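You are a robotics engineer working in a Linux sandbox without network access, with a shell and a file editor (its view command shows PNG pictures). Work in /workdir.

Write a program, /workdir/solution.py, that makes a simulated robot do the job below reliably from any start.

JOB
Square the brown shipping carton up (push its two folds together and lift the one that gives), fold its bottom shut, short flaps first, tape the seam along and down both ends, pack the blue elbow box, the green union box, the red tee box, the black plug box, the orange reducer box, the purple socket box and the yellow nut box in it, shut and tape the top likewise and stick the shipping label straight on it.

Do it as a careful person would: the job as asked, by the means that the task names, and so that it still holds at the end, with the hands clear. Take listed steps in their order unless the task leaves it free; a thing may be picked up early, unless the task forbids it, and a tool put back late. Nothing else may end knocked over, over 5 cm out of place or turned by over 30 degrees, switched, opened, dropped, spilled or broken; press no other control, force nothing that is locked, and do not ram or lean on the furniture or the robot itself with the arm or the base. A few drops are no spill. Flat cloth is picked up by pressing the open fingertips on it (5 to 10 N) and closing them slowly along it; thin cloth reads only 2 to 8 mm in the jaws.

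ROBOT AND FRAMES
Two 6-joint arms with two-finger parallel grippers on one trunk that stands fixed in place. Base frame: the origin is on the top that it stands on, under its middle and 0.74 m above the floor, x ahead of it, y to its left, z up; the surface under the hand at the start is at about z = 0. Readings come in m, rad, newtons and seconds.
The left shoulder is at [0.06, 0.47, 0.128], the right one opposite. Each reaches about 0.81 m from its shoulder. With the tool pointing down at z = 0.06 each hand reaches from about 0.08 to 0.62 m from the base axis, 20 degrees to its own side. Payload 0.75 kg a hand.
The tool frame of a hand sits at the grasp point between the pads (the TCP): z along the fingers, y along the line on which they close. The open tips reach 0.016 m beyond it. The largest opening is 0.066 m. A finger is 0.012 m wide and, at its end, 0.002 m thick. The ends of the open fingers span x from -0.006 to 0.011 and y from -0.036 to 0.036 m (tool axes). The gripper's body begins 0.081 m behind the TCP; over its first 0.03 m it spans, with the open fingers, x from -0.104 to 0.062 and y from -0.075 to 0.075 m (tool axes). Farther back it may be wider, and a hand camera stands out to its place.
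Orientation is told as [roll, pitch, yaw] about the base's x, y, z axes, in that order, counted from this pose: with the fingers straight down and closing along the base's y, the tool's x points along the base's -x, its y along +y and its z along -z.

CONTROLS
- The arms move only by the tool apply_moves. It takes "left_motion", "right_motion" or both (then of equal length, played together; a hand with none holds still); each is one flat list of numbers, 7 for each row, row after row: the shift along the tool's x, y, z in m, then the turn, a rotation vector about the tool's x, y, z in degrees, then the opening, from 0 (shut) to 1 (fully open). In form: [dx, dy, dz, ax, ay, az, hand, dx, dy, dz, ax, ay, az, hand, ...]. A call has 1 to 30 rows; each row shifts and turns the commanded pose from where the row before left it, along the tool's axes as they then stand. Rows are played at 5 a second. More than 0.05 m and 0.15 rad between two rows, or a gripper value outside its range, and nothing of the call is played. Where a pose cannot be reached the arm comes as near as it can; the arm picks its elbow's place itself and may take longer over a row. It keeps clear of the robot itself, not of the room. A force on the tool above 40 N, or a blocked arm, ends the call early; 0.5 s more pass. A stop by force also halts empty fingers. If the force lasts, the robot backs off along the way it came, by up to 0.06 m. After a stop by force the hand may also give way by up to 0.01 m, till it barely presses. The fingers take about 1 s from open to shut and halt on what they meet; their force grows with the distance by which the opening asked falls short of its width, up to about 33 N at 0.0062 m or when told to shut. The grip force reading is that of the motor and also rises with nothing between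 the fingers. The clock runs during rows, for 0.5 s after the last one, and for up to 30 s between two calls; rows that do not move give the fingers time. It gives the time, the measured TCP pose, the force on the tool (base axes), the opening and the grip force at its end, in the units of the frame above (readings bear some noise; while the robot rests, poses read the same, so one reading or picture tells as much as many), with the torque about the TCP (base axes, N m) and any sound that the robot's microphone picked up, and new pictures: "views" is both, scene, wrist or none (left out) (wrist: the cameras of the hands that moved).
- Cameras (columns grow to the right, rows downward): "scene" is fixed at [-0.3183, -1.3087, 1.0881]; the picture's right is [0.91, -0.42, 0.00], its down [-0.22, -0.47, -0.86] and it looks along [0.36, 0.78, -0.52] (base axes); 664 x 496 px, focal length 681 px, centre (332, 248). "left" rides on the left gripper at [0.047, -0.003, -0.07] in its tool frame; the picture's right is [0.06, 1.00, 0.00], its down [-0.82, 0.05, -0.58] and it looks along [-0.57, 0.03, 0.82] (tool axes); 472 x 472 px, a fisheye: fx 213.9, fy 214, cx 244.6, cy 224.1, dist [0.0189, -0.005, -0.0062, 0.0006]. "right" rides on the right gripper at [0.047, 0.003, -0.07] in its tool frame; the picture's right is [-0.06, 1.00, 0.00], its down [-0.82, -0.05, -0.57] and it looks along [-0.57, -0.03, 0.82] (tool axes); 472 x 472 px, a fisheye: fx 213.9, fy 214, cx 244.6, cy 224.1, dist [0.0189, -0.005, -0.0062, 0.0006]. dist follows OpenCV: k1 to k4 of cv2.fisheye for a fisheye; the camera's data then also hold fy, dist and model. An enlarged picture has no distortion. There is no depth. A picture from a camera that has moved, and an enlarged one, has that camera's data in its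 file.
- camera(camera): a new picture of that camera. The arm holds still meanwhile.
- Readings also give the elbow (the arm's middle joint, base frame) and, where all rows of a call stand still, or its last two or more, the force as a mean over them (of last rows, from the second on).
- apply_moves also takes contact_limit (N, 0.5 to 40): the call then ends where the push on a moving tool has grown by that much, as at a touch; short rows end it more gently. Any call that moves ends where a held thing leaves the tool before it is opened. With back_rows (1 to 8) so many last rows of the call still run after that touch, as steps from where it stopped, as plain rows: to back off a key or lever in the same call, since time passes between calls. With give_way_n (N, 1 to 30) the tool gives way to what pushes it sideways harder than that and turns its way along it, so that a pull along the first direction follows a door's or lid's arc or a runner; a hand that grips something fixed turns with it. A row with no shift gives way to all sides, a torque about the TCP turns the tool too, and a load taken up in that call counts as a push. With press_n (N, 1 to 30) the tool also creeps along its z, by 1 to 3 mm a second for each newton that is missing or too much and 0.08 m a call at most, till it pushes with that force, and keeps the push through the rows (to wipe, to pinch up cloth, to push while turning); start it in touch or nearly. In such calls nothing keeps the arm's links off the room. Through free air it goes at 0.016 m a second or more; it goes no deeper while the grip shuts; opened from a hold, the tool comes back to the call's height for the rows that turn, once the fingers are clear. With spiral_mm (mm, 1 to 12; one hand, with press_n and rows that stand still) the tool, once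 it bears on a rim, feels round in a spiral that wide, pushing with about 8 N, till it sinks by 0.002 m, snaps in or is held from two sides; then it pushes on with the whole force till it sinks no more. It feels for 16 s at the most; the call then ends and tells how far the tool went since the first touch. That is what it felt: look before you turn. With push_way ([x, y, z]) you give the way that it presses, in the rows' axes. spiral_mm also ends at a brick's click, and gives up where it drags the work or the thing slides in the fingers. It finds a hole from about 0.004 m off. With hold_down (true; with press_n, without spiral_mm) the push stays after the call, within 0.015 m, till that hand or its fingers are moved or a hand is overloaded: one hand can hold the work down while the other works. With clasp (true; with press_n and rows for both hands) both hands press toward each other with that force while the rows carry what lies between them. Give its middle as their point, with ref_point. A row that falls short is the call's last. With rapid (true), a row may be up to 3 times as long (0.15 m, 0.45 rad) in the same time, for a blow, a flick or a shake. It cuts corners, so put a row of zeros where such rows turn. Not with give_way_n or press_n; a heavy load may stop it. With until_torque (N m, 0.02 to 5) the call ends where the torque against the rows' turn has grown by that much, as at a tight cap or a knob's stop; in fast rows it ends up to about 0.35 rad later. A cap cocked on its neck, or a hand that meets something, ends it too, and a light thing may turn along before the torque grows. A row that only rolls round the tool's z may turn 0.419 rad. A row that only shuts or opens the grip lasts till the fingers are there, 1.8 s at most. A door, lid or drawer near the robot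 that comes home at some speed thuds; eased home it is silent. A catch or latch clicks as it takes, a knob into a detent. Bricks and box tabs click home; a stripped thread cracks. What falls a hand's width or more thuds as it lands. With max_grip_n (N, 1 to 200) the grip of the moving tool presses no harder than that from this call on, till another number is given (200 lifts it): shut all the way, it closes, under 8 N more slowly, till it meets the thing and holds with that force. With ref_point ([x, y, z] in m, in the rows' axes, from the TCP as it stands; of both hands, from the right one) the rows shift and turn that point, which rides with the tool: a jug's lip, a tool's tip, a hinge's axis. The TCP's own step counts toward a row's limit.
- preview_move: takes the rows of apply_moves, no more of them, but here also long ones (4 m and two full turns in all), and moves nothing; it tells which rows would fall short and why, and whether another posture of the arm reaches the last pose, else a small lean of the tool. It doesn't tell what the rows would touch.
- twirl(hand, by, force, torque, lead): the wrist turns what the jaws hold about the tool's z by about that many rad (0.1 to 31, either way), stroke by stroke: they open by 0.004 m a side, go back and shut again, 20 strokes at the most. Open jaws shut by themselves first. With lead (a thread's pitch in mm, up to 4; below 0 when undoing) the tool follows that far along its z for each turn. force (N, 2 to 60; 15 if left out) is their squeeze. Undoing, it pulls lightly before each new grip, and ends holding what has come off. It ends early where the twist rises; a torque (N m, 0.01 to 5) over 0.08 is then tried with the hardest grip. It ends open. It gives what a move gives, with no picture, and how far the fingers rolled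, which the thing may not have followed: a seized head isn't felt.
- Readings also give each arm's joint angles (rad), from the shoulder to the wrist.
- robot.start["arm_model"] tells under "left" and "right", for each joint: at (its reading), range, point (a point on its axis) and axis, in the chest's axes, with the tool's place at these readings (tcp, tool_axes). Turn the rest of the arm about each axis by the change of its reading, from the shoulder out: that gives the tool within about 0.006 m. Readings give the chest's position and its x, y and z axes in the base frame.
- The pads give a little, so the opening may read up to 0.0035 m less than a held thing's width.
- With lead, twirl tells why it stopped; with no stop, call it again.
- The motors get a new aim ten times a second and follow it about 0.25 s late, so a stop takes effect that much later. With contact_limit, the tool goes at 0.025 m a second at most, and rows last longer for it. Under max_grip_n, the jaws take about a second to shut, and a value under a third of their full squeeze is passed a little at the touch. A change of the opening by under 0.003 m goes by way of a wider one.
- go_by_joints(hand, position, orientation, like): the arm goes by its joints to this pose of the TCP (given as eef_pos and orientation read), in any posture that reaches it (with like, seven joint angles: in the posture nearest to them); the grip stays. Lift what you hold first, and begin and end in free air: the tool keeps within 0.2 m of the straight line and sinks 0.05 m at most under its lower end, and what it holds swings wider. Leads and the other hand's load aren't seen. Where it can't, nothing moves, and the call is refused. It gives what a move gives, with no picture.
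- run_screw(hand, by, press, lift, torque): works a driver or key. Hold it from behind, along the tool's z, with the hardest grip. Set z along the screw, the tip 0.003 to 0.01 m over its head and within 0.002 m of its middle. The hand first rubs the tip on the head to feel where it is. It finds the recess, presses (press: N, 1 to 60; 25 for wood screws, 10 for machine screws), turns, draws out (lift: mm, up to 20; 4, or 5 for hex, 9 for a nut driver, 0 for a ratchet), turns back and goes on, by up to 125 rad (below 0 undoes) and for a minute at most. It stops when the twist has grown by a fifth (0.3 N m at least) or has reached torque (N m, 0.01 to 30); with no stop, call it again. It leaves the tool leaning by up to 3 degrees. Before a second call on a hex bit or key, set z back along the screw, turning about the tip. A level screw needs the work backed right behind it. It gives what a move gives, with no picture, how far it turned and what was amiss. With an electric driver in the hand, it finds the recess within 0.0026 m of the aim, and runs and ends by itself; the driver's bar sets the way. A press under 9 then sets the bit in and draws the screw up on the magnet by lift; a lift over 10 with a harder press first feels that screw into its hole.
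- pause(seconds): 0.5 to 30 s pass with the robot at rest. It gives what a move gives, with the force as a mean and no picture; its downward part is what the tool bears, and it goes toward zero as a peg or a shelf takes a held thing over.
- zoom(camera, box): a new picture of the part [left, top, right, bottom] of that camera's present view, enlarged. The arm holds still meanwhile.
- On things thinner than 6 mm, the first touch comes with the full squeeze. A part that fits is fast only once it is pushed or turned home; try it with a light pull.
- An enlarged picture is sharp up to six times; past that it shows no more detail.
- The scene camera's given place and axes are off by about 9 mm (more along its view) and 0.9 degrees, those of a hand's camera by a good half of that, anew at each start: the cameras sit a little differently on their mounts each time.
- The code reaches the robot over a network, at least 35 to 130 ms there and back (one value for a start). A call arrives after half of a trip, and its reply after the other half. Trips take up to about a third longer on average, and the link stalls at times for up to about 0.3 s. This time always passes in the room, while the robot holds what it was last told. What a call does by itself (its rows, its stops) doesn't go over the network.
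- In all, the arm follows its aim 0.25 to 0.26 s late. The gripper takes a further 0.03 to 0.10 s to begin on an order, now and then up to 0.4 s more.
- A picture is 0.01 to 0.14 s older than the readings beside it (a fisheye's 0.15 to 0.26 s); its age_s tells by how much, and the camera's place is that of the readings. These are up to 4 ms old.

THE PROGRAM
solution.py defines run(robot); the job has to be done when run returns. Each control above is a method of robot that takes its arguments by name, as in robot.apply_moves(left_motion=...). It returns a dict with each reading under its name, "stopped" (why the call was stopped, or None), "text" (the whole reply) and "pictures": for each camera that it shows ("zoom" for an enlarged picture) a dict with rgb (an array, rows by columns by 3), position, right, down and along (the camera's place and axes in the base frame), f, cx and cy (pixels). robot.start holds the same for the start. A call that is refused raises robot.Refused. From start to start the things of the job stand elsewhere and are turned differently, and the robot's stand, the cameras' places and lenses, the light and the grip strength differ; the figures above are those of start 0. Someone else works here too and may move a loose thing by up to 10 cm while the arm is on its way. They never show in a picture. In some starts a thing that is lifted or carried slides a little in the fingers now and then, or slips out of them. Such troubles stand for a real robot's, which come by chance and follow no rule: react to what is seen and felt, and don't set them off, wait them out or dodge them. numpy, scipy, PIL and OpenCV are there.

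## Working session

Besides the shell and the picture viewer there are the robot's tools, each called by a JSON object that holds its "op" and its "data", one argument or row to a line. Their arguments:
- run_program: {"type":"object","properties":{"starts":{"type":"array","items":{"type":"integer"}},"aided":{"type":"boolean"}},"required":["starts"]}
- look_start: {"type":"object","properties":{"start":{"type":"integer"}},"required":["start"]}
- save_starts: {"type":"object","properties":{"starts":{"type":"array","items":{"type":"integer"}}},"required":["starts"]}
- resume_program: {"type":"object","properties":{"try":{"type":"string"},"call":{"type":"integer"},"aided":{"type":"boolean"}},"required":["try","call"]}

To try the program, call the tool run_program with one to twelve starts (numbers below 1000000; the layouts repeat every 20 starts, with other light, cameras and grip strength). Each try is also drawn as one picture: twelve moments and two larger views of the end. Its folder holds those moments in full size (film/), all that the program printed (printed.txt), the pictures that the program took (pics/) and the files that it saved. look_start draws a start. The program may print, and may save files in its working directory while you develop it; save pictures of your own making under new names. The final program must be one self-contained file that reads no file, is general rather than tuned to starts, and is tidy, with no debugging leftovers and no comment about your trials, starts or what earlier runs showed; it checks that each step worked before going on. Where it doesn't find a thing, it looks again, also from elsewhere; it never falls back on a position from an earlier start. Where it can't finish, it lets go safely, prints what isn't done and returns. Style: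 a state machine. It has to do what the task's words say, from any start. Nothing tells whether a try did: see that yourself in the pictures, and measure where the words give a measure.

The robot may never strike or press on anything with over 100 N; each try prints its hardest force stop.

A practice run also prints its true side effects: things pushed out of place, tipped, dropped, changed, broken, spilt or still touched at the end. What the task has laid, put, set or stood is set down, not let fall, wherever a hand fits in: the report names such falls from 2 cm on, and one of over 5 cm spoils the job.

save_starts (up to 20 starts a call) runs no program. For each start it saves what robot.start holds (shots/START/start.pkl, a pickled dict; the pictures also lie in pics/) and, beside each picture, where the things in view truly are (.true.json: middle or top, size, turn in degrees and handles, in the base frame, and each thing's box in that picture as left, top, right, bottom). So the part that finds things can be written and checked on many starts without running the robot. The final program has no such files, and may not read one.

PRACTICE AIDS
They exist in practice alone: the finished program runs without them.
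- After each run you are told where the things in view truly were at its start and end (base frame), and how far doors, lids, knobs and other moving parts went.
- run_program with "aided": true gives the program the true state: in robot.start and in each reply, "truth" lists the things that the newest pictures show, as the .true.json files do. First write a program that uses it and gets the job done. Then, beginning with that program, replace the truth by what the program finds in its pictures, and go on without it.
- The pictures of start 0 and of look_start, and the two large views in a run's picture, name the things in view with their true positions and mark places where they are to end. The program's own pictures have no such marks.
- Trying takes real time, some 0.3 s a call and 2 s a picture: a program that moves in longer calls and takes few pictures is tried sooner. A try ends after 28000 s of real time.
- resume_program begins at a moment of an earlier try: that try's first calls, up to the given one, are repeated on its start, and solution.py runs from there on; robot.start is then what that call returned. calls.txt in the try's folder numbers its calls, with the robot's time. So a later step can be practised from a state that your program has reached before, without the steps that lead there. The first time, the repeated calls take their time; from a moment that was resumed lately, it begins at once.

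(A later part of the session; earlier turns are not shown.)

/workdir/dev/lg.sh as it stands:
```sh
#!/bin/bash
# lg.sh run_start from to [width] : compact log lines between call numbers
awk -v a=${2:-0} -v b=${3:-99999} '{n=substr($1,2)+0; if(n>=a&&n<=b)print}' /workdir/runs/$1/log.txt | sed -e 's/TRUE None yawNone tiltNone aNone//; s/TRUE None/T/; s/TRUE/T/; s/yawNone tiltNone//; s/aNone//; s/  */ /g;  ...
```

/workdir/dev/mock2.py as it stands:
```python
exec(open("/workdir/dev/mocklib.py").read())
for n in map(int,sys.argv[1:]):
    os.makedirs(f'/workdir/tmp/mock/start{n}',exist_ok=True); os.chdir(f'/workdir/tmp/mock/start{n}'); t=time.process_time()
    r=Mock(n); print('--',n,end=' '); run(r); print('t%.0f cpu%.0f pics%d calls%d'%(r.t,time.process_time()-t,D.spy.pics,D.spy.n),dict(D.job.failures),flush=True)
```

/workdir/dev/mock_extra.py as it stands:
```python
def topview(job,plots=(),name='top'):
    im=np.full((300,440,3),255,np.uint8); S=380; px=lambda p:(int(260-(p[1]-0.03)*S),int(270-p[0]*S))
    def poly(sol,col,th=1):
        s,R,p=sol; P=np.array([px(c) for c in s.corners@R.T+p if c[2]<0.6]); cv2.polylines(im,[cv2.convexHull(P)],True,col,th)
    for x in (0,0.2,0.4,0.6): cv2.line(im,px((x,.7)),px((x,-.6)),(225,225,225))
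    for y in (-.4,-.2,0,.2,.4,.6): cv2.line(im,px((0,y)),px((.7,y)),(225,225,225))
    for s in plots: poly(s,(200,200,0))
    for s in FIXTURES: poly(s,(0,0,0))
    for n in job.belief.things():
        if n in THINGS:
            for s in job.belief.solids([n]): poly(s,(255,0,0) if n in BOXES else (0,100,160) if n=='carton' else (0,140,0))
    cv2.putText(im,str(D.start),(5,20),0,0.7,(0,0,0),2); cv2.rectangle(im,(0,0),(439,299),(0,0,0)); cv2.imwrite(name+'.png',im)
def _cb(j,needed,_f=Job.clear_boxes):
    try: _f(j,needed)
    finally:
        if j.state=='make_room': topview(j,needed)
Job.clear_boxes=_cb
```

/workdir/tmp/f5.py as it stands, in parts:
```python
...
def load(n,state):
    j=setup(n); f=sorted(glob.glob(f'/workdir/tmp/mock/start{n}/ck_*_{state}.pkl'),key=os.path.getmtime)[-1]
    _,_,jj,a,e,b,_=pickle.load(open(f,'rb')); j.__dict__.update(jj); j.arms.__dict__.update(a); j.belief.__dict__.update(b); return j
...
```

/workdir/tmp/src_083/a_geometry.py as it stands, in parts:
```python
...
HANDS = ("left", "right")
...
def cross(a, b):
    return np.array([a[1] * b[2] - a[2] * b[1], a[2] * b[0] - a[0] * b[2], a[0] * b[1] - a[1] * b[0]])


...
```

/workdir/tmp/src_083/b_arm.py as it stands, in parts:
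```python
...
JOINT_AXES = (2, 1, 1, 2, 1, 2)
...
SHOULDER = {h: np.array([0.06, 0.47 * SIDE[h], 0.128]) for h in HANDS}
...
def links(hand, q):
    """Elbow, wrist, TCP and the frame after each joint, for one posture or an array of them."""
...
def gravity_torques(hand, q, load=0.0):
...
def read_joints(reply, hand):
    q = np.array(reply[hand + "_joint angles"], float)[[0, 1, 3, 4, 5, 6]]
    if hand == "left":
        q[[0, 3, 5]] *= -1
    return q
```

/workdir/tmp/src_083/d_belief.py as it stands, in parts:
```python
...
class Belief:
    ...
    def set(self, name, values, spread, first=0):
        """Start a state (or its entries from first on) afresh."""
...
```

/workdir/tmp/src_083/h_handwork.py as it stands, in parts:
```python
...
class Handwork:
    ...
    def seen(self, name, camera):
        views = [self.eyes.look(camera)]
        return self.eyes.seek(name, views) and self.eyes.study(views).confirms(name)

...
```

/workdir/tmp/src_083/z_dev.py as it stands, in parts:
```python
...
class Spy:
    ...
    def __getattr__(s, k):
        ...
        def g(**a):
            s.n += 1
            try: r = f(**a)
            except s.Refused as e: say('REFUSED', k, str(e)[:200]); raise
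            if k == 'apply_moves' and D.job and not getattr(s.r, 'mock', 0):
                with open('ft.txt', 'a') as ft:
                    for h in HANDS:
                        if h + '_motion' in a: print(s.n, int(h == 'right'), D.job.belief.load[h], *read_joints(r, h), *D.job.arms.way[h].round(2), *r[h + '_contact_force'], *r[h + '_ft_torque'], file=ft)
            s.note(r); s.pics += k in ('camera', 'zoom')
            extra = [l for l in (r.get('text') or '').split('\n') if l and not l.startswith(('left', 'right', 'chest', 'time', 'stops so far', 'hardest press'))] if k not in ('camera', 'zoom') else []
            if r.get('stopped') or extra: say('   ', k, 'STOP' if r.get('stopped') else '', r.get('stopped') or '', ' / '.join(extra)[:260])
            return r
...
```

```bash
cd /workdir; sed -i "s/not getattr(s.r, 'mock', 0)/type(s.r).__name__ != 'Mock'/" src/z_dev.py; cat > tmp/t22.py <<'E'
exec(open("/workdir/dev/mocklib.py").read())
def jac(h,q):
    elbow,wrist,tcp,frames=links(h,q); ax=np.array([F[:,k] for F,k in zip(frames,JOINT_AXES)]); pts=np.array([SHOULDER[h]]*2+[elbow]+[wrist]*3)
    return np.hstack([np.cross(ax,tcp-pts),ax])   # tau = J @ [F,T]
out=[]; seen=set()
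for f in sorted(glob.glob('/workdir/runs/08[0-3]_start*/ck_*.pkl')):
    _,_,j,a,e,b,_=pickle.load(open(f,'rb')); r=a['reply']
    for h in HANDS:
        q=read_joints(r,h); key=tuple(q.round(2))
        if key in seen: continue
        seen.add(key); W=np.r_[r[h+'_contact_force'],r[h+'_ft_torque']]
        o=(f[14:],h,q,a['way'][h],W,jac(h,q)@W,gravity_torques(h,q,b['load'][h]),b['load'][h],r['stopped'])
        if r['stopped'] or 'recover' in f: print(o[0],h,q.round(2),W.round(1),o[5].round(1),str(r['stopped'])[:50]) if r['stopped'] else 0
        else: out.append(o)
pickle.dump(out,open('/workdir/tmp/ft.pkl','wb')); print(len(out))
free=[o for o in out if o[7]<0.1]
for j in range(6):
    w=np.array([o[3][j] for o in free]); g=np.array([o[6][j] for o in free]); t=np.array([o[5][j] for o in free])
    M=np.column_stack([w,w*np.abs(g),g,np.ones(len(w))]); c=np.linalg.lstsq(M,t,rcond=None)[0]; print(j,c,'rms',t.std().round(2),(t-M@c).std().round(2), 'g',np.percentile(g,[5,95]))
E
python3 tmp/t22.py
```

```text
080_start4/ck_231_recover.pkl left [-0.78  0.22  1.37 -0.66  0.98 -1.35] [ 2.9 -1.8  0.7  0.2  0.2 -0.2] [ 0.6  0.3 -0.5 -0.  -0.4 -0. ] stopped in row 8 (right hand): the force on the to
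080_start4/ck_231_recover.pkl right [-0.14  0.14  2.06  0.09  1.31 -2.95] [-11.    0.3  -1.3   0.   -0.4  -0. ] [-0.2  0.8  3.8 -0.3  1.6 -0. ] stopped in row 8 (right hand): the force on the to
080_start8/ck_113_recover.pkl left [-0.26 -0.2   2.8  -1.25  0.53  0.57] [ 0.9  0.5  1.  -0.3  0.2 -0.2] [ 0.1 -0.2 -0.5 -0.1  0.3 -0. ] stopped in row 7 (left hand): the force on the too
080_start8/ck_113_recover.pkl right [ 0.68  0.55  1.64  0.8   0.89 -0.19] [ 1.2  1.5  1.  -0.  -0.2 -0.1] [-0.1 -0.8 -1.   0.2 -0.5 -0. ] stopped in row 7 (left hand): the force on the too
080_start8/ck_128_recover.pkl left [-0.25 -0.21  2.81 -1.2   0.54  0.53] [-0.7  4.3  3.2 -0.1  0.   0. ] [ 0.7 -0.5  0.1  0.1 -0.2 -0. ] stopped in row 7 (left hand): the force on the too
080_start8/ck_128_recover.pkl right [ 0.68  0.56  1.63  0.79  0.89 -0.17] [-2.2 -1.4 -0.4  0.1 -0.2 -0.1] [ 0.3  0.3  0.8 -0.1  0.3 -0. ] stopped in row 7 (left hand): the force on the too
083_start15/ck_200_recover.pkl left [-0.71  0.38  1.14 -0.66  1.15  1.04] [-6.8  5.6 -5.4 -0.2 -0.1  0.1] [-1.   1.6  3.   0.5  1.7  0. ] stopped in row 10 (right hand): the held thing lef
083_start15/ck_200_recover.pkl right [ 0.38  0.31  2.02  2.12 -1.43  0.66] [ 0.8 -0.2  3.1  0.3 -0.   0.1] [ 0.  -1.1 -0.9 -0.4 -0.1  0. ] stopped in row 10 (right hand): the held thing lef
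083_start16/ck_146_recover.pkl left [-0.07 -0.03  1.91 -0.55  1.42  0.27] [ 0.7  1.5 -8.4 -0.  -0.3  0.1] [ 0.7  2.4  1.8  1.  -0.8  0. ] stopped in row 3 (left hand): the force on the too
083_start16/ck_146_recover.pkl right [ 1.2   0.65  0.96  0.06  0.95 -1.62] [ -4.2 -11.9  -3.7   0.3  -0.   -0. ] [-0.2  1.7  3.5 -0.   2.2  0.1] stopped in row 3 (left hand): the force on the too
083_start17/ck_337_recover.pkl left [-1.12  0.55  1.18 -0.02  1.32 -1.82] [ 0.6 -1.4  2.2  0.2  0.2 -0. ] [-0.1 -0.9 -0.8 -0.1 -0.1  0. ] stopped in row 10 (left hand): the force on the to
083_start17/ck_431_pack.pkl left [-0.32  0.55  1.22 -0.03  1.34  1.27] [ 4.  -1.6  1.8  0.1  0.  -0. ] [-0.1 -1.  -1.6  0.  -0.8  0. ] stopped in row 4 (left hand): the held thing left 
083_start18/ck_364_pack.pkl left [-1.01 -0.22  2.27 -0.02  1.13 -1.07] [-1.5 -0.6  2.   0.2  0.  -0. ] [-0.4 -0.3 -0.2 -0.2  0.3  0. ] stopped in row 4 (left hand): the held thing left 
083_start19/ck_480_recover.pkl left [-1.24  0.21  2.21 -1.24 -0.44  1.63] [ 0.6 -0.6  2.7  0.1  0.3 -0.1] [-0.  -1.1 -1.   0.1 -0.  -0. ] stopped in row 4 (left hand): the force on the too
083_start19/ck_480_recover.pkl right [ 0.43  0.35  1.84  0.9   1.08 -1.99] [ 0.4 -0.7  0.3  0.  -0.1 -0.1] [-0.4 -0.2 -0.2  0.  -0.2  0. ] stopped in row 4 (left hand): the force on the too
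083_start19/ck_494_recover.pkl left [-1.22  0.21  2.2   1.94  0.47 -1.52] [-0.7  0.5  3.3  0.   0.3 -0.2] [-0.4 -1.4 -0.8  0.2 -0.   0. ] stopped in row 4 (left hand): the force on the too
083_start19/ck_494_recover.pkl right [ 0.42  0.34  1.85  0.9   1.08 -1.99] [-0.1 -0.6 -0.6 -0.1 -0.2 -0.2] [-0.3  0.1  0.1 -0.2 -0.3  0. ] stopped in row 4 (left hand): the force on the too
083_start19/ck_508_recover.pkl left [-1.19  0.22  2.19  1.97  0.44 -1.52] [-0.9  1.5  1.1  0.1  0.2 -0.3] [-0.3 -0.3  0.3  0.  -0.2  0.1] stopped in row 4 (left hand): the force on the too
083_start19/ck_508_recover.pkl right [ 0.41  0.34  1.85  0.91  1.07 -1.99] [-0.3 -1.4  1.5 -0.1 -0.2 -0.2] [-0.6 -0.8 -0.3 -0.  -0.2 -0. ] stopped in row 4 (left hand): the force on the too
742
0 [-0.172  0.     0.    -0.031] rms 0.96 0.95 g [0. 0.]
1 [ 0.168 -0.049  0.194  0.1  ] rms 1.28 1.21 g [2.32  7.741]
2 [ 0.64  -0.878 -0.521  1.701] rms 3.11 1.44 g [3.345 4.157]
3 [ 0.041 -0.511  0.462  0.102] rms 0.35 0.32 g [-0.509  0.447]
4 [ 0.778 -0.159  0.772 -0.898] rms 2.07 1.98 g [-0.157  0.471]
5 [-0.011  0.322  0.133 -0.   ] rms 0.04 0.03 g [-0.046  0.038]
```

```bash
cd /workdir; cat src/k_squaring.py; dev/lg.sh 083_start16 128 170 210 | grep -v " carton \["
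```

```text
# ---------------------------------------------------------------- squaring the carton up

FLAT_LENGTH, FLAT_DEPTH = LENGTH + WIDTH, 2 * ON_FLAPS
RAISED, OVERFOLD, SQUARE_ENOUGH = 80, 48, 75
POP_FORCE, WRIST_YIELD = 23.0, 0.45


def placed(points, place):
    """Points of the carton's frame, for a place (x, y, azimuth in degrees)."""
    return points @ turn(2, place[2] * DEG).T + [place[0], place[1], 0]


def place_of(state):
    return np.array([state[0], state[1], state[3] / DEG])


def standing_carton(place, upright, long=0, short=0, skew=np.pi / 2):
    """The state of the carton on its shut bottom, or else bottom up on its straight top flaps."""
    return np.r_[place[:2], ON_BOTTOM if upright else ON_FLAPS, place[2] * DEG, 0, 0, skew,
                 np.array([long, short] * 2 + [90 * upright] * 4) * DEG]


def carton_noise(shift=0.0, yaw=0.0, skew=0.0, upper=(0, 0, 0, 0), tilt=0.0, lift=0.0):
    return np.r_[shift, shift, lift, np.array([yaw, tilt, tilt, skew, *upper]) * DEG]


class Squaring(Carrying):
    def obstacles(self):
        return self.belief.solids([n for n in ("feeder", "leaflet", "gun") if n in self.belief
                                   and n not in self.belief.holder]) + FIXTURES

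    def work_plots(self):
        return [plot(np.r_[self.goal_place[:2], 0], (self.goal_place[2] + turned) * DEG, 0.36, 0.2) for turned in (0, 45, 90, 135)]

    def flat_plots(self, place):
        """The bench that is needed for sliding the flat carton to a place and for the left hand beside it."""
        start = place_of(self.belief["carton"])
        stops = [start + t * (place - start) for t in (0.25, 0.6, 1)]
        plots = [plot(np.r_[stop[:2], 0], stop[2] * DEG, FLAT_LENGTH + 0.012, FLAT_DEPTH + 0.012) for stop in stops]
        return plots + [plot(placed(-(FLAT_LENGTH / 2 + 0.06) * X, place), place[2] * DEG, 0.13, 0.05)]

    def flat_place(self):
        """Where the flat carton is best opened: near where it lies, with room for both hands at its folds."""
        belief, obstacles = self.belief, self.obstacles()
        start, outline = place_of(belief["carton"]), rim(FLAT_LENGTH, FLAT_DEPTH, 0.008)
        boxes = np.array([belief.pose(name)[0] for name in BOXES])
        now = gaps_to(placed(outline, start), obstacles).min()
        ranked = []
        for place in [start, *map(np.array, itertools.product((0.27, 0.3, 0.33), np.arange(0, 0.25, 0.02), range(-110, -69, 10)))]:
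            gaps = [gaps_to(placed(outline, start + t * (place - start)), obstacles).min() for t in (0.2, 0.5, 1)]
            beside = gaps_to(placed(np.array([[FLAT_LENGTH / 2 + 0.08, 0, 0.05]]), place), obstacles)[0]
            if min(gaps) > min(now, 0.008) - 0.002 and gaps[2] > 0.012 and beside > 0.03:
                moved = norm((place - start) / [0.2, 0.2, 50])
                ranked.append((moved + 0.5 * (moved > 0) + 0.25 * (gaps_to(boxes, self.flat_plots(place)) < 0.03).sum(), place))
        best = None
        for cost, place in sorted(ranked, key=lambda r: r[0])[:120]:
            if best is not None and cost > best[0]:
                break
            flat = lying_carton(place, place[2] * DEG, FOLDED_FLAT)
            opened = lying_carton(placed(-WIDTH / 2 * X, place), place[2] * DEG, 85 * DEG)
            score = self.score(lambda h, *v: self.squaring(h, *v, flat), self.FLIPS, ("carton", *BOXES))
            if score < 0:
                continue
            cost += 2.5 * (max(0, 0.75 - score) + np.clip(0.6 - self.ease_of_standing_up(opened), 0, 0.5))
            if best is None or cost < best[0]:
                best = cost, place
        if best is None:
            raise Trouble("there is no room to open the carton")
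        return best[1]

    def sliding(self, hand, lean, roll, goal):
        start = place_of(self.belief["carton"])

        def at(t, z):
            place = start + t * (goal - start)
            R = turn(2, place[2] * DEG) @ turn(1, -lean * SIDE[hand] * DEG) @ turn(2, roll * DEG) @ FINGERS_DOWN
            return tip_pose(placed(np.array([-0.105 * SIDE[hand], 0, z]), place), R, 0.03)

        top = 2 * CARD + 0.001
        return {"hover": [at(0, 0.08)], "down": [at(0, 0.03), at(0, top)],
                "slide": [at(t, top) for t in (0.5, 1)], "leave": [at(1, 0.08)]}

    def slide_flat(self, goal):
        """Drag the flat carton with both hands' fingertips pressed on it."""
        arms = self.arms
        variants = [(abs(lean - 15) / 100, lean, roll, goal) for lean in (15, 0, 25) for roll in (0, 180, 90, -90)]
        script = self.prepare("carton", self.sliding, dict.fromkeys(HANDS, variants))
        script.run("down")
        self.bear_down(HANDS, 0.0035)
        sunk = {h: arms.pose(h).p[2] - script.stages[h]["down"][-1].p[2] for h in HANDS}
        state = self.belief["carton"]
        way = norm(goal[:2] - state[:2])
        self.belief.loosen("carton", carton_noise(0.005 + 0.1 * way, 3))
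        state[[0, 1, 3]] = goal * [1, 1, DEG]
        arms.follow(step=0.01, **{h: [pose._replace(p=pose.p + sunk[h] * Z) for pose in script.stages[h]["slide"]] for h in HANDS})
        script.run("leave", step=0.025)
        self.inspect("carton")

    def make_room(self):
        """Carry boxes aside and slide the flat carton to where both of its folds can be reached."""
        goal = self.flat_place()
        for _ in range(3):
            self.clear_boxes(self.flat_plots(goal) + self.work_plots())
            if norm((place_of(self.belief["carton"]) - goal) / [0.015, 0.012, 5]) < 1:
                return
            self.slide_flat(goal)
        raise Trouble("the flat carton does not slide to its place")

    FLIPS = dict.fromkeys(HANDS, [(0, False), (0, True)])

    def squaring(self, hand, flip, state=None, height=0.008, push=0.012, bench=0.0):
        """The left fingertips stand as a stop at one fold; the right ones push the other fold and lift it."""
        state = self.belief["carton"] if state is None else state
        u = heading(state[3] / DEG)
        left_fold = state[:3] * FLAT - (LENGTH + WIDTH * np.cos(state[SKEW])) / 2 * u + bench * Z
        pivot = left_fold + (LENGTH - 0.007) * u
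        R = rolled(frame(heading(state[3] / DEG + 90 - 90 * SIDE[hand], 55), -u), flip)

        def at(origin, along, z):
            return tip_pose(origin + along * u + z * Z, R, 0.0)

        def arc(radius, angles):
            return [at(pivot, radius * np.cos(a * DEG), radius * np.sin(a * DEG)) for a in angles]

        if hand == "left":
            over = arc(LENGTH + 0.001, 180 - np.linspace(0, OVERFOLD, 9))
            return {"hover": [at(left_fold, -0.012, 0.07)], "down": [at(left_fold, -0.008, 0.02), at(left_fold, -0.008, 0.0)],
                    "over": over[1:-1], "farther": over[-1:], "back": over[-2::-1], "leave": [at(left_fold, -0.035, 0.07), at(left_fold, -0.03, 0.15)]}
        fold = pivot + WIDTH * np.cos(state[SKEW]) * u
        upright = arc(0.143, [RAISED])[0]
        pressed = height + WRIST_YIELD * push
        return {"hover": [at(fold, 0.025, 0.07)], "down": [at(fold, 0.025, 0.02), at(fold, 0.025, 0.0)],
                "meet": [at(fold, 0.025, height + 0.003), at(fold, 0.025, height), at(fold, 0.001, height)],
                "push": [at(fold, -push, pressed)],
                "lift": [at(fold, -push - d, pressed + z) for d, z in ((0.001, 0.012), (0.003, 0.028), (0.006, 0.04))],
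                "undo": [at(fold, -0.002, height + 0.01), at(fold, 0.007, height + 0.002), at(fold, 0.025, height + 0.002)],
                "raise": arc(0.143, (30, 45, 60, 70)), "brace": [upright], "over": [], "farther": [], "back": [],
                "away": [upright._replace(p=upright.p + 0.05 * u)],
                "leave": [upright._replace(p=upright.p + 0.06 * u + 0.04 * Z)]}

    def expect_lying(self, left_fold, skew, doubt):
        """The carton lies on its front wall, opened to about this angle."""
        belief = self.belief
        yaw = belief["carton"][3]

        def state(angle):
            return lying_carton(left_fold + (LENGTH + WIDTH * np.cos(angle * DEG)) / 2 * heading(yaw / DEG), yaw, angle * DEG)

        belief.set("carton", state(skew), np.r_[carton_noise(0.004, 2, 0.5, [0.5] * 4, 0.3, 0.001), np.full(4, 0.01)])
        belief.stretch("carton", (state(skew + doubt) - state(skew - doubt)) / 2)
        return state

    def pop(self, variants, bench, left_fold):
        """Push the folds together and lift the right one, with the fingertips at one height after another."""
        flat = self.belief["carton"].copy()
        for height in (0.008, 0.0062, 0.0097, 0.0045):
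            push = 0.012
            for stages in (("meet", "push"), ("push",), ("push",)):
                script = self.script(lambda h, flip: self.squaring(h, flip, flat, height, push, bench[h]), variants)
                script.run(*stages, step=0.005)
                lacking = POP_FORCE - self.arms.reply["right_contact_force"] @ heading(flat[3] / DEG)
                if lacking < 2 or push >= 0.028:
                    break
                push = min(0.028, push + lacking / 1000)
            script.run("lift", step=0.005)
            lying = self.expect_lying(left_fold, 18, 5)
            self.glance("carton", ["right"], guesses=[lying(2), lying(9), lying(28)])
            if self.belief["carton"][SKEW] > 7 * DEG:
                return script
            script.run("undo", step=0.008)
            self.expect_lying(left_fold, 2, 1)
        raise Trouble("the fold did not give")

    def square(self):
        """Push the folds together, lift the one that gives, and bend the walls past square so that they stay."""
        arms, belief = self.arms, self.belief
        script = self.prepare("carton", self.squaring, self.FLIPS)
        script.run("down")
        self.bear_down(HANDS, 0.002)
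        bench = {h: (arms.pose(h).p + arms.pose(h).R @ TIP_AT + arms.held_back(h))[2] for h in HANDS}
        left_fold = (arms.pose("left").p + arms.pose("left").R @ TIP_AT) * FLAT
        if belief["carton"][SKEW] < 7 * DEG:
            script = self.pop(script.variants, bench, left_fold)
        self.expect_lying(left_fold, RAISED, 10)
        script.run("raise", step=0.01)
        for hold in (0.5, 30, 0.5):
            script.run("brace", "over")
            script.run("farther", step=0.005, must=False)
            arms.pause(hold)
            script.run("back", "away")
        script.run("leave", step=0.025)
        lying = self.expect_lying(left_fold, RAISED, 6)
        self.inspect("carton", guesses=[lying(angle) for angle in (2, 30, 50, 65)])
        if belief["carton"][SKEW] < SQUARE_ENOUGH * DEG:
            raise Trouble("the carton did not stay square")

    PINCHES = {"left": [(abs(slant - 45) / 60, flip, slant) for flip in (False, True) for slant in (45, 55, 35, 65, 72)]}

    def standing_up(self, hand, flip, slant, state=None):
        """Pinch the uppermost of the near flaps and swing the carton up onto its far flaps."""
        state = self.belief["carton"] if state is None else state
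        goal, skew = self.goal_place, state[SKEW]
        grip = np.array([WIDTH / 2 * np.cos(skew) - 0.025, WIDTH / 2 * np.sin(skew) + CARD / 2, LONG_HINGE + 0.044])
        foot = np.array([0, -state[2], -ON_FLAPS])
        first = state[:3] + attitude(state) @ foot
        last = placed(foot * FLAT, goal)

        def at(t, lift, opening, back=0.0):
            R = turn(2, state[3] + t * wrap(goal[2] * DEG - state[3])) @ turn(0, (1 - t) * np.pi / 2)
            dip = 8 * DEG * max(0, 1 - 3 * t)
            fingers = np.array([np.cos(slant * DEG), -np.sin(dip), -np.sin(slant * DEG)])
            tool_R = R @ rolled(frame(fingers, Y), flip)
            return Pose(first + t * (last - first) + lift * Z + R @ (grip - foot) - back * tool_R[:, 2], tool_R, opening)

        return {"hover": [at(0, 0, 0.05, 0.085)], "in": [at(0, 0, 0.05)],
                "swing": [at(t, 0.02, 0.0) for t in np.arange(1, 10) / 9], "down": [at(1, -0.001, 0.0)],
                "open": [at(1, 0, 0.045)] * 2, "leave": [at(1, 0.03, 0.045, 0.07)]}

    def ease_of_standing_up(self, state):
        return self.score(lambda hand, *variant: self.standing_up(hand, *variant, state), self.PINCHES, ("carton", *BOXES))

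    def stand_up(self):
        arms, belief = self.arms, self.belief
        self.rest("right")
        script = self.prepare("carton", self.standing_up, self.PINCHES, ignore=[("carton", i) for i in range(12)])
        script.run("in", step=0.02, slack=0.008)
        arms.grip(left=0.0)
        if not 0.001 < arms.width("left") < 0.007:
            arms.grip(left=0.05)
            raise Trouble("the flap was missed")
        lying = belief["carton"].copy()
        standing = standing_carton(self.goal_place, False, skew=lying[SKEW])
        belief.set("carton", standing, np.r_[carton_noise(0.008, 5, 4, [2] * 4, 0.3, 0.001), np.full(4, 0.02)])
        self.eyes.doubts = [lying]
        script.run("swing", step=0.02)
        script.run("down", "open", "leave", step=0.015)
        self.inspect("carton")
        if abs(belief["carton"][4]) > 10 * DEG:
            raise Trouble("the carton does not stand")


#128 t239 look rs 0.8s car 143/149 lea 12/19 blu 9/13 
#129 t244 raise r[2 0 11] w0 T [326 249 77] yaw-110.0 tilt1 a73 
#130 t245 brace r[2 0 11] w0 T [330 260 80] yaw-110.0 tilt1 a83 
#131 t248 over l[-1 4 0] w0 T [320 234 151] yaw-110.0 tilt42 a125 
#132 t250 farther l[0 3 0] w0 T [317 226 159] yaw-110.0 tilt48 a131 
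#134 t255 back l[0 7 0] w0 T [330 262 78] yaw-110.0 tilt0 a82 
#135 t257 away r[0 0 0] w0 T [324 246 74] yaw-110.0 tilt0 a68 
#136 t258 brace r[0 0 -2] w0 T [328 261 78] yaw-110.0 tilt0 a81 
#137 t262 over l[-1 3 0] w0 T [318 233 152] yaw-110.0 tilt42 a125 
#138 t263 farther l[0 3 0] w0 T [316 225 160] yaw-111.0 tilt48 a131 
#140 t298 back l[0 1 0] w0 T [328 258 78] yaw-111.0 tilt0 a86 
#141 t300 away r[-1 0 1] w0 T [328 258 78] yaw-111.0 tilt0 a86 
#142 t301 brace r[0 -1 -2] w0 T [328 258 78] yaw-111.0 tilt0 a86 
#143 t305 over l[9 22 0] w0 T [320 235 106] yaw-110.0 tilt16 a116 
#144 t306 farther l[14 31 3] w0 T [319 231 116] yaw-110.0 tilt21 a121 
#146 t309 apply_moves STOP stopped in row 3 (left hand): the force on the tool passed its limit at 40 N ();  stopped in row 3 (left hand): the force on the tool passed its limit at 40 N (); 
#146 t309 TROUBLE follow:1324 < run:1676 < script_run:3461 < square:2333 < do_square:3152 :: a move was stopped: stopped in row 3 (left hand): the force on the tool passed its limit at 40 N (); 
#146 t309 ===== recover cpu 41 pics 50 real 509
#147 t310 back l[-2 0 13] w0 T [333 268 78] yaw-110.0 tilt0 a88 
#148 t312 back r[-1 -2 17] w0 T [333 268 78] yaw-110.0 tilt0 a88 
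#148 t312 ===== square cpu 41 pics 50 real 514
#148 t312 go l 0.97 q[-0.6 -0.8 2.2 -0. 1.3 0. ] r 0.87 q[1.2 0.3 1.3 -0. 0.7 0. ]
#155 t319 look lrs 0.3s car 293/303 gun 7/13 blu 13/20 
#155 t319 ===== stand_up cpu 41 pics 53 real 526
#155 t319 go l 0.96 [1, 0, 44, 0, [0.33, 0.13, -80.0]] q[0.2 0.2 1.8 -0.7 1.6 -0.9] r 1.00 [0, 0, 44, 0, [0.33, 0.13, -80.0]] q[1.2 0.5 1.3 0. 0.5 -0. ]
#159 t325 look lrs 0.3s car 268/280 lea 11/16 
#160 t327 meet l[-1 0 -2] w66 r[2 0 -3] w66 T [333 268 79] a88 
#161 t329 squeeze l[2 6 -1] w66 r[2 -4 -7] w66 T [334 268 91] a62 
#162 t332 carry l[0 2 -1] w66 r[1 -2 -1] w66 T [326 134 94] a56 
#163 t332 down l[1 0 4] w66 r[5 -5 -3] w66 T [330 132 84] a56 
#164 t335 leave l[1 1 -1] w66 r[0 -1 0] w66 T [326 136 74] a68 
#164 t335 go l 0.96 q[-0.9 -0.5 2. -0. 1.1 0. ] r 0.97 q[1.1 0.2 1.2 -0. 1.2 0. ]
#168 t340 found black [527 369 18] [33. 0. -0.]
#168 t340 look lrs 1.6s car 290/293 
#169 t346 go l 0.95 [False, 45] q[-1.9 -0.1 2.6 1.8 1.3 -1. ]
```

```bash
cd /workdir; for r in runs/080_start* runs/083_start*; do echo -n "${r#runs/} "; grep -E " (over|farther|away) +(l|r)\[" $r/log.txt | head -9 | sed -E 's/^#[0-9]+ t[0-9]+ +//; s/ w[0-9]+ TRUE \[[^]]*\] yaw[-0-9.]+ / /; s/\[ +/[/g; s/ +/ /g; s/farther/F/; s/over/O/; s/away r\[[^]]*\] tilt[0-9]+/A/; s/tilt/t/' | tr -d '\n' | cut -c1-260; echo; done
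```

```text
080_start0 
080_start1 O l[0 2 -2] t42 a124 F l[-1 3 -1] t48 a130 A a66 O l[-1 3 -1] t42 a125 F l[-1 2 0] t48 a132 A a67 O l[-1 1 -1] t41 a125 F l[-1 2 -2] t47 a131 A a85 

080_start2 O l[-2 3 -4] t41 a122 F l[-2 2 -2] t48 a128 A a68 O l[-1 1 -1] t42 a123 F l[-1 2 0] t48 a129 A a82 O l[0 12 -1] t15 a115 F l[3 16 2] t21 a121 A a84 

080_start3 O l[0 2 -2] t42 a124 F l[1 1 -1] t48 a131 A a70 O l[2 0 0] t42 a126 F l[2 1 0] t48 a132 A a85 O l[6 11 -1] t17 a117 F l[2 4 1] t31 a135 A a91 

080_start4 O l[1 3 -4] t41 a122 F l[1 3 -5] t48 a128 A a70 O l[2 2 -3] t41 a123 F l[1 2 -2] t47 a129 A a85 O l[7 14 -4] t14 a115 F l[0 0 0] t21 a122 A a86 

080_start5 O l[1 3 -3] t42 a123 F l[0 2 -2] t48 a129 A a71 O l[0 2 -1] t42 a124 F l[0 1 -2] t48 a130 A a84 O l[4 12 -2] t15 a115 F l[7 18 0] t20 a120 A a87 

080_start6 
080_start7 O l[-1 2 -1] t42 a123 F l[0 2 -1] t48 a130 A a68 O l[0 2 -1] t41 a125 F l[0 1 -1] t48 a132 A a86 O l[1 8 0] t16 a117 F l[2 3 1] t30 a135 A a91 

080_start8 O l[-1 1 0] t43 a123 F l[0 1 -1] t49 a129 A a70 O l[-1 2 -1] t42 a124 F l[0 1 0] t49 a130 A a85 O l[3 8 0] t16 a117 F l[4 4 1] t27 a132 A a89 

080_start9 
083_start10 O l[-1 2 -2] t42 a123 F l[-1 2 -2] t48 a130 A a68 O l[-1 2 -2] t41 a126 F l[-1 2 -2] t47 a132 A a73 O l[1 9 -4] t15 a116 F l[0 3 -2] t29 a134 A a91 

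083_start11 O l[1 3 -2] t42 a123 F l[2 2 -2] t48 a130 A a68 O l[2 2 -1] t42 a125 F l[2 2 -1] t47 a131 A a69 O l[1 1 0] t41 a124 F l[2 2 -1] t47 a130 A a86 

083_start12 O l[-1 3 -3] t42 a123 F l[0 4 -2] t48 a129 A a70 O l[-2 3 -2] t42 a124 F l[0 3 -2] t48 a131 A a85 O l[3 13 -2] t15 a116 F l[5 15 0] t22 a123 A a87 

083_start13 O l[0 2 -4] t42 a123 F l[0 1 -1] t49 a130 A a68 O l[1 2 -1] t42 a124 F l[0 2 -1] t47 a130 A a70 O l[6 13 -3] t16 a117 F l[4 7 1] t27 a132 A a90 

083_start14 O l[-1 2 -1] t42 a123 F l[-1 3 0] t48 a129 A a71 O l[-2 2 1] t42 a124 F l[-1 2 2] t48 a130 A a85 O l[0 11 1] t17 a116 F l[4 16 3] t22 a123 A a86 

083_start15 O l[2 3 -3] t42 a123 F l[2 2 -2] t48 a130 A a70 O l[2 1 -1] t42 a124 F l[2 2 -1] t47 a130 A a74 O l[2 2 -2] t40 a124 F l[2 1 -3] t46 a130 A a86 

083_start16 O l[-1 4 0] t42 a125 F l[0 3 0] t48 a131 A a68 O l[-1 3 0] t42 a125 F l[0 3 0] t48 a131 A a86 O l[9 22 0] t16 a116 F l[14 31 3] t21 a121 

083_start17 O l[1 3 -2] t42 a124 F l[2 2 -2] t48 a131 A a68 O l[2 3 -1] t42 a124 F l[1 2 -1] t48 a131 A a86 O l[10 22 0] t15 a114 F l[18 29 7] t21 a120 A a86 

083_start18 O l[-1 1 -2] t42 a123 F l[-1 2 -1] t48 a129 A a71 O l[0 1 -1] t41 a124 F l[-1 2 -1] t47 a130 A a86 O l[2 11 -1] t15 a115 F l[4 13 2] t22 a122 A a86 

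083_start19 O l[0 3 -3] t42 a124 F l[1 2 -3] t48 a130 A a69 O l[0 2 -1] t42 a125 F l[1 2 -1] t47 a131 A a85 O l[10 15 -1] t17 a117 F l[5 6 1] t31 a134 A a90 
```

```bash
cd /workdir; cat src/l_flaps.py; grep -h "TROUBLE" runs/083_start1[2468]/log.txt runs/083_start17/log.txt| cut -c1-60,100-260
```

```text
# ---------------------------------------------------------------- folding the flaps

END, HALF = (LENGTH + CARD) / 2, (WIDTH + CARD) / 2
OWN_LONG = {"left": BACK, "right": FRONT}
UPPER_FLAPS = [("carton", 4 + flap) for flap in range(4)]
SHORT_FLAPS = [UPPER_FLAPS[RIGHT], UPPER_FLAPS[LEFT]]
CREASED, TUCKED, SPRUNG_BACK, SPLAYED = 55, 86, 53, -47


def swung(fold, radius, offset):
    """How far inward and up from its hinge a point lies that is offset toward a folded flap's outer face."""
    s, c = np.sin(fold * DEG), np.cos(fold * DEG)
    return radius * s - offset * c, radius * c + offset * s


def finger_pose(point, which, R, flip, opening):
    """The pose that brings one fingertip to a point: that on the side -y of the axes R (which = 1), or the other (-1)."""
    return tip_pose(point + which * (opening / 2 + 0.0015) * R[:, 1], rolled(R, flip), opening)


class Site:
    """A hand's frame at the standing carton: s runs along the seam, w across it, z up from the carton's middle.

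    The right hand's frame is turned half round, so each hand has its own short flap at -s and its own long one at +w.
    """

    def __init__(self, state, hand):
        self.middle, self.R = state[:3].copy(), turn(2, state[3] + (hand == "right") * np.pi)

    def point(self, s, w, z):
        return self.middle + self.R @ [s, w, z]

    def top(self, s, w, height=0.0):
        """A point over the shut flaps."""
        return self.point(s, w, LONG_HINGE + CARD / 2 + height)

    def axes(self, azimuth, pitch, roll=0.0):
        return self.R @ turn(2, azimuth * DEG) @ turn(1, pitch * DEG) @ turn(0, roll * DEG) @ FINGERS_LEVEL

    def by_short(self, inward, up, w):
        return self.point(inward - END, w, SHORT_HINGE + 0.001 + up)

    def by_long(self, inward, up, s):
        return self.point(s, HALF - inward, LONG_HINGE + up)


class Folding(Squaring):
    def site(self, hand):
        return Site(self.belief["carton"], hand)

    def folds(self):
        """The folds of the upper long and short flaps, in degrees."""
        upper = self.belief["carton"][UPPER:LOWER] / DEG
        return upper[[FRONT, BACK]], upper[[RIGHT, LEFT]]

    def expect_flaps(self, front=None, back=None, short=None, doubt=6, shift=0.005):
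        """The flaps are about to be worked on and should end at these folds."""
        self.eyes.doubts = [self.belief["carton"].copy()]
        self.belief.loosen("carton", carton_noise(shift, 500 * shift, 400 * shift))
        for flap, fold in enumerate((front, short, back, short)):
            if fold is not None:
                self.belief.set("carton", [fold * DEG], [doubt * DEG], first=UPPER + flap)

    def review(self, hands=HANDS):
        """Look at the carton from where the hands have left it, and from farther off if that is not enough."""
        if not self.glance("carton", hands).confirms("carton"):
            self.inspect("carton", hands)

    def creasing(self, hand, flip, azimuth, roll, pitch):
        """The shut fingers fold a short flap flat, turned so that the hand passes between the long flaps."""
        site = self.site(hand)
        R = site.axes(azimuth, pitch, roll + 180 * flip)
        w = -np.clip((90 - self.belief["carton"][SKEW] / DEG) * 0.002, -0.012, 0.012)
        first = self.folds()[1].min()

        def at(fold, offset=0.005, radius=0.055):
            return tip_pose(site.by_short(*swung(fold, radius, offset), w), R, 0.0)

        return {"hover": [at(first, 0.03, 0.085)], "meet": [at(first, 0.02)],
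                "fold": [at(fold) for fold in np.linspace(first, 100, 8)], "leave": [at(75), at(50), at(30, 0.025, 0.09)]}

    CREASES = dict.fromkeys(HANDS, [(abs(azimuth) / 60 + abs(abs(roll) - 45) / 150 + abs(pitch - 52) / 60, flip, azimuth, roll, pitch)
                                    for flip in (0, 1) for azimuth in (0, -10, -18) for roll in (45, -45, 70) for pitch in (52, 45)])

    def crease_short(self):
        """Fold both short flaps down once; that makes them supple and squares the walls."""
        script = self.prepare("carton", self.creasing, self.CREASES, SHORT_FLAPS)
        self.expect_flaps(short=CREASED)
        script.run("meet", "fold", step=0.01, slack=0.02)
        self.arms.pause(8)
        script.run("leave", step=0.018)
        self.review()

    def bending(self, hand, flip, azimuth, pitch, goal):
        site = self.site(hand)
        R = site.axes(azimuth, pitch, 180 * flip)
        first = self.belief["carton"][UPPER + OWN_LONG[hand]] / DEG
        way = 1 if goal > self.folds()[0].mean() else -1
        s = -0.03 * ramp(max(first, goal), 10, 40)
        beside = min(HALF, swung(first, FLAP, 0)[0] - 0.025 * way)
        rest = goal - way * min(45, 0.5 * abs(goal) + 22)

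        def at(fold, radius=0.057):
            return tip_pose(site.by_long(*swung(fold, radius, 0.004 * way), s), R, 0.0)

        def level(inward, up):
            return tip_pose(site.by_long(inward, up, s), R, 0.0)

        return {"hover": [level(beside, 0.11)], "meet": [level(beside, swung(first, 0.057, 0.004 * way)[1])],
                "bend": [at(fold) for fold in np.linspace(first, goal, 8)],
                "leave": [at((goal + rest) / 2), at(rest), level(swung(rest, FLAP, 0)[0] - 0.012 * way, 0.12)]}

    def bend_long(self, goal, rest, hold=0.5):
        """Push both long flaps, outward or inward, to a fold from which they spring back to rest."""
        variants = [(abs(azimuth + 19) / 100 + abs(pitch - 55) / 60, flip, azimuth, pitch, goal)
                    for flip in (0, 1) for azimuth in (-19, -8, -30) for pitch in (55, 48, 62)]
        script = self.prepare("carton", self.bending, dict.fromkeys(HANDS, variants), UPPER_FLAPS)
        self.expect_flaps(rest, rest, min(CREASED, self.folds()[1].mean()))
        script.run("meet", "bend", step=0.01, slack=0.025)
        self.arms.pause(hold)
        script.run("leave", step=0.016)
        self.review()

    def straddling(self, hand, flip, azimuth, pitch):
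        """Long flaps jam on short ones that are not flat. So each hand straddles a long flap and holds a short one down
        with its inner finger; the right hand's outer finger folds the front flap while the left one's braces the carton."""
        site = self.site(hand)
        leaning = min(0, self.belief["carton"][UPPER + OWN_LONG[hand]])
        roll, opening, radius = (52, FULL_OPENING, 0.052) if hand == "right" else (25, 0.046, 0.06)
        reach = (opening + 0.003) * site.axes(azimuth, pitch, roll)[:, 1] @ site.R
        clear = HALF - max(0.014, reach[1] - 0.016 + FLAP * np.sin(leaning))

        def inner(point):
            return finger_pose(point, 1, site.axes(azimuth, pitch, roll), flip, opening)

        def holding_short(fold, w):
            return inner(site.by_short(*swung(fold, radius, 0.004), w))

        def outer(fold, roll, opening, out=0.003):
            point = site.by_long(*swung(fold, 0.044, out), radius - END + reach[0])
            return finger_pose(point, -1, site.axes(azimuth, pitch, roll), flip, opening)

        hover = inner(site.by_short(-0.01, 0.066, clear))
        stages = {"hover": [hover], "short": [holding_short(fold, clear) for fold in (35, 50, 65, 80, 96)],
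                  "brace": [holding_short(96, HALF - 0.008 - reach[1])]}
        if hand == "left":
            return {**stages, "leave": [holding_short(96, clear), holding_short(60, clear), hover]}
        return {**stages, "start": [holding_short(96, HALF - 0.028 - reach[1])],
                "fold": [outer(*step) for step in ((55, 42, 0.06), (66, 30, 0.054), (78, 5, 0.05), (97, -12, 0.045))],
                "ease": [outer(70, -20, 0.05), outer(45, -20, 0.055)], "leave": [outer(45, -10, 0.055, 0.07)]}

    STRADDLES = dict.fromkeys(HANDS, [(abs(azimuth) / 40 + abs(pitch - 38) / 30, flip, azimuth, pitch)
                                      for flip in (0, 1) for azimuth in (0, -6, 6) for pitch in (38, 43)])

    def shut_front(self):
        script = self.prepare("carton", self.straddling, self.STRADDLES, UPPER_FLAPS)
        self.expect_flaps(front=SPRUNG_BACK, back=0, short=TUCKED, shift=0.007)
        script.run("hover", "short", step=0.01, slack=0.022)
        script.run("brace", "start", step=0.006, slack=0.025)
        script.run("fold", step=0.01, slack=0.028)
        self.arms.pause(4)
        script.run("ease", "leave", step=0.016)
        self.review()

    def hooking(self, hand, flip, azimuth, pitch):
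        """The left hand braces the carton while the right one presses the front flap down and hooks a finger
        over the front wall. That holds the carton in turn while the left hand folds the back flap."""
        site = self.site(hand)
        first = self.belief["carton"][UPPER + OWN_LONG[hand]] / DEG

        def at(fold, offset=0.004, radius=0.058 if hand == "left" else 0.046, opening=0.064):
            point = site.by_long(*swung(fold, radius, offset), -0.014)
            if hand == "left":
                return finger_pose(point, 0, site.axes(1.5 * azimuth - 43, pitch + 4, 45), flip, 0.0)
            return finger_pose(point, 1, site.axes(azimuth, pitch, -26), flip, opening)

        pressing = [at(fold) for fold in np.linspace(first, 101, 8)]
        leave = [at(70), at(45), at(35, 0.05)]
        if hand == "left":
            return {"hover": [at(0, 0.035, 0.06)], "meet": [at(0, 0.016, 0), at(0, 0.003, -0.004)], "hook": [],
                    "rise": [at(0, 0.014, 0), at(first, 0.014)], "fold": pressing, "leave": pressing[-1:] + leave}
        return {"hover": [at(first, 0.06)], "meet": [at(first, 0.025), at(first, 0.015)],
                "hook": pressing + [at(101, opening=0.052)] * 2, "leave": [at(101)] + leave}

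    def shut_back(self):
        script = self.prepare("carton", self.hooking, self.STRADDLES, UPPER_FLAPS)
        self.expect_flaps(front=SPRUNG_BACK, back=SPRUNG_BACK, short=TUCKED, shift=0.007)
        script.run("meet", "hook", "rise", "fold", step=0.01, slack=0.028)
        self.arms.pause(20)
        script.run("leave", step=0.016)
        self.review()

    def folded(self):
        """Whether the upper flaps lie shut as far as they will without tape."""
        long, short = self.folds()
        return short.min() > 70 and long.min() > 42

    def fold_next(self):
        """Do whatever the upper flaps need next."""
        (front, back), short = self.folds()
        if short.min() > 70 and front > 30:
            self.shut_back()
        elif max(front, back) > 4:
            self.bend_long(-22, -4)
        elif min(front, back) < -15:
            self.bend_long(20 if min(front, back) < -25 else 12, -5)
        elif short.min() < 35:
            self.crease_short()
        else:
            self.shut_front()


#138 t222 TROUBLE make_room:2250 < do_make_room:3147 :: the 
#374 t714 TROUBLE choose:1247 < prepare:1803 < pack_box:2986way to do this
#378 t718 TROUBLE choose:1247 < prepare:1803 < pack_box:2986way to do this
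#381 t720 TROUBLE choose:1247 < prepare:1803 < pack_box:2986way to do this
#178 t283 TROUBLE make_room:2250 < do_make_room:3147 :: the 
#592 t1117 TROUBLE choose:1247 < face:1727 < inspect:1739 < eturn_gun:3185 :: the right arm has no way to do this
#601 t1145 TROUBLE choose:1247 < face:1727 < inspect:1739 < eturn_gun:3185 :: the right arm has no way to do this
#610 t1174 TROUBLE choose:1247 < face:1727 < inspect:1739 < eturn_gun:3185 :: the right arm has no way to do this
#146 t309 TROUBLE follow:1324 < run:1676 < script_run:3461 < was stopped: stopped in row 3 (left hand): the force on the tool passed its limit at 40 N (the readings are from after the stop); the commanded pose is now the 
#191 t380 TROUBLE run:1680 < script_run:3461 < crease_short: the left hand jammed at 'fold'
#211 t433 TROUBLE choose:1247 < prepare:1803 < crease_short: the right arm has no way to do this
#179 t336 TROUBLE run:1680 < script_run:3461 < crease_short: the left hand jammed at 'fold'
#207 t380 TROUBLE run:1680 < script_run:3461 < shut_front:25he left hand jammed at 'short'
#364 t708 TROUBLE check_loads:1303 < play:1290 < follow:1322x:2038 < pack_box:2980 < do_pack:3221 :: the green slipped out of the fingers
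#380 t727 TROUBLE pick_box:2036 < pack_box:2980 < do_pack:32
#391 t741 TROUBLE pick_box:2036 < pack_box:2980 < do_pack:32
#337 t667 TROUBLE follow:1324 < run:1676 < script_run:3461 < was stopped: stopped in row 10 (left hand): the force on the tool passed its limit at 42 N (the readings are from after the stop); the commanded pose is now the
#431 t797 TROUBLE check_loads:1303 < play:1290 < follow:1322x:2038 < pack_box:2980 < do_pack:3221 :: the yellow slipped out of the fingers
```

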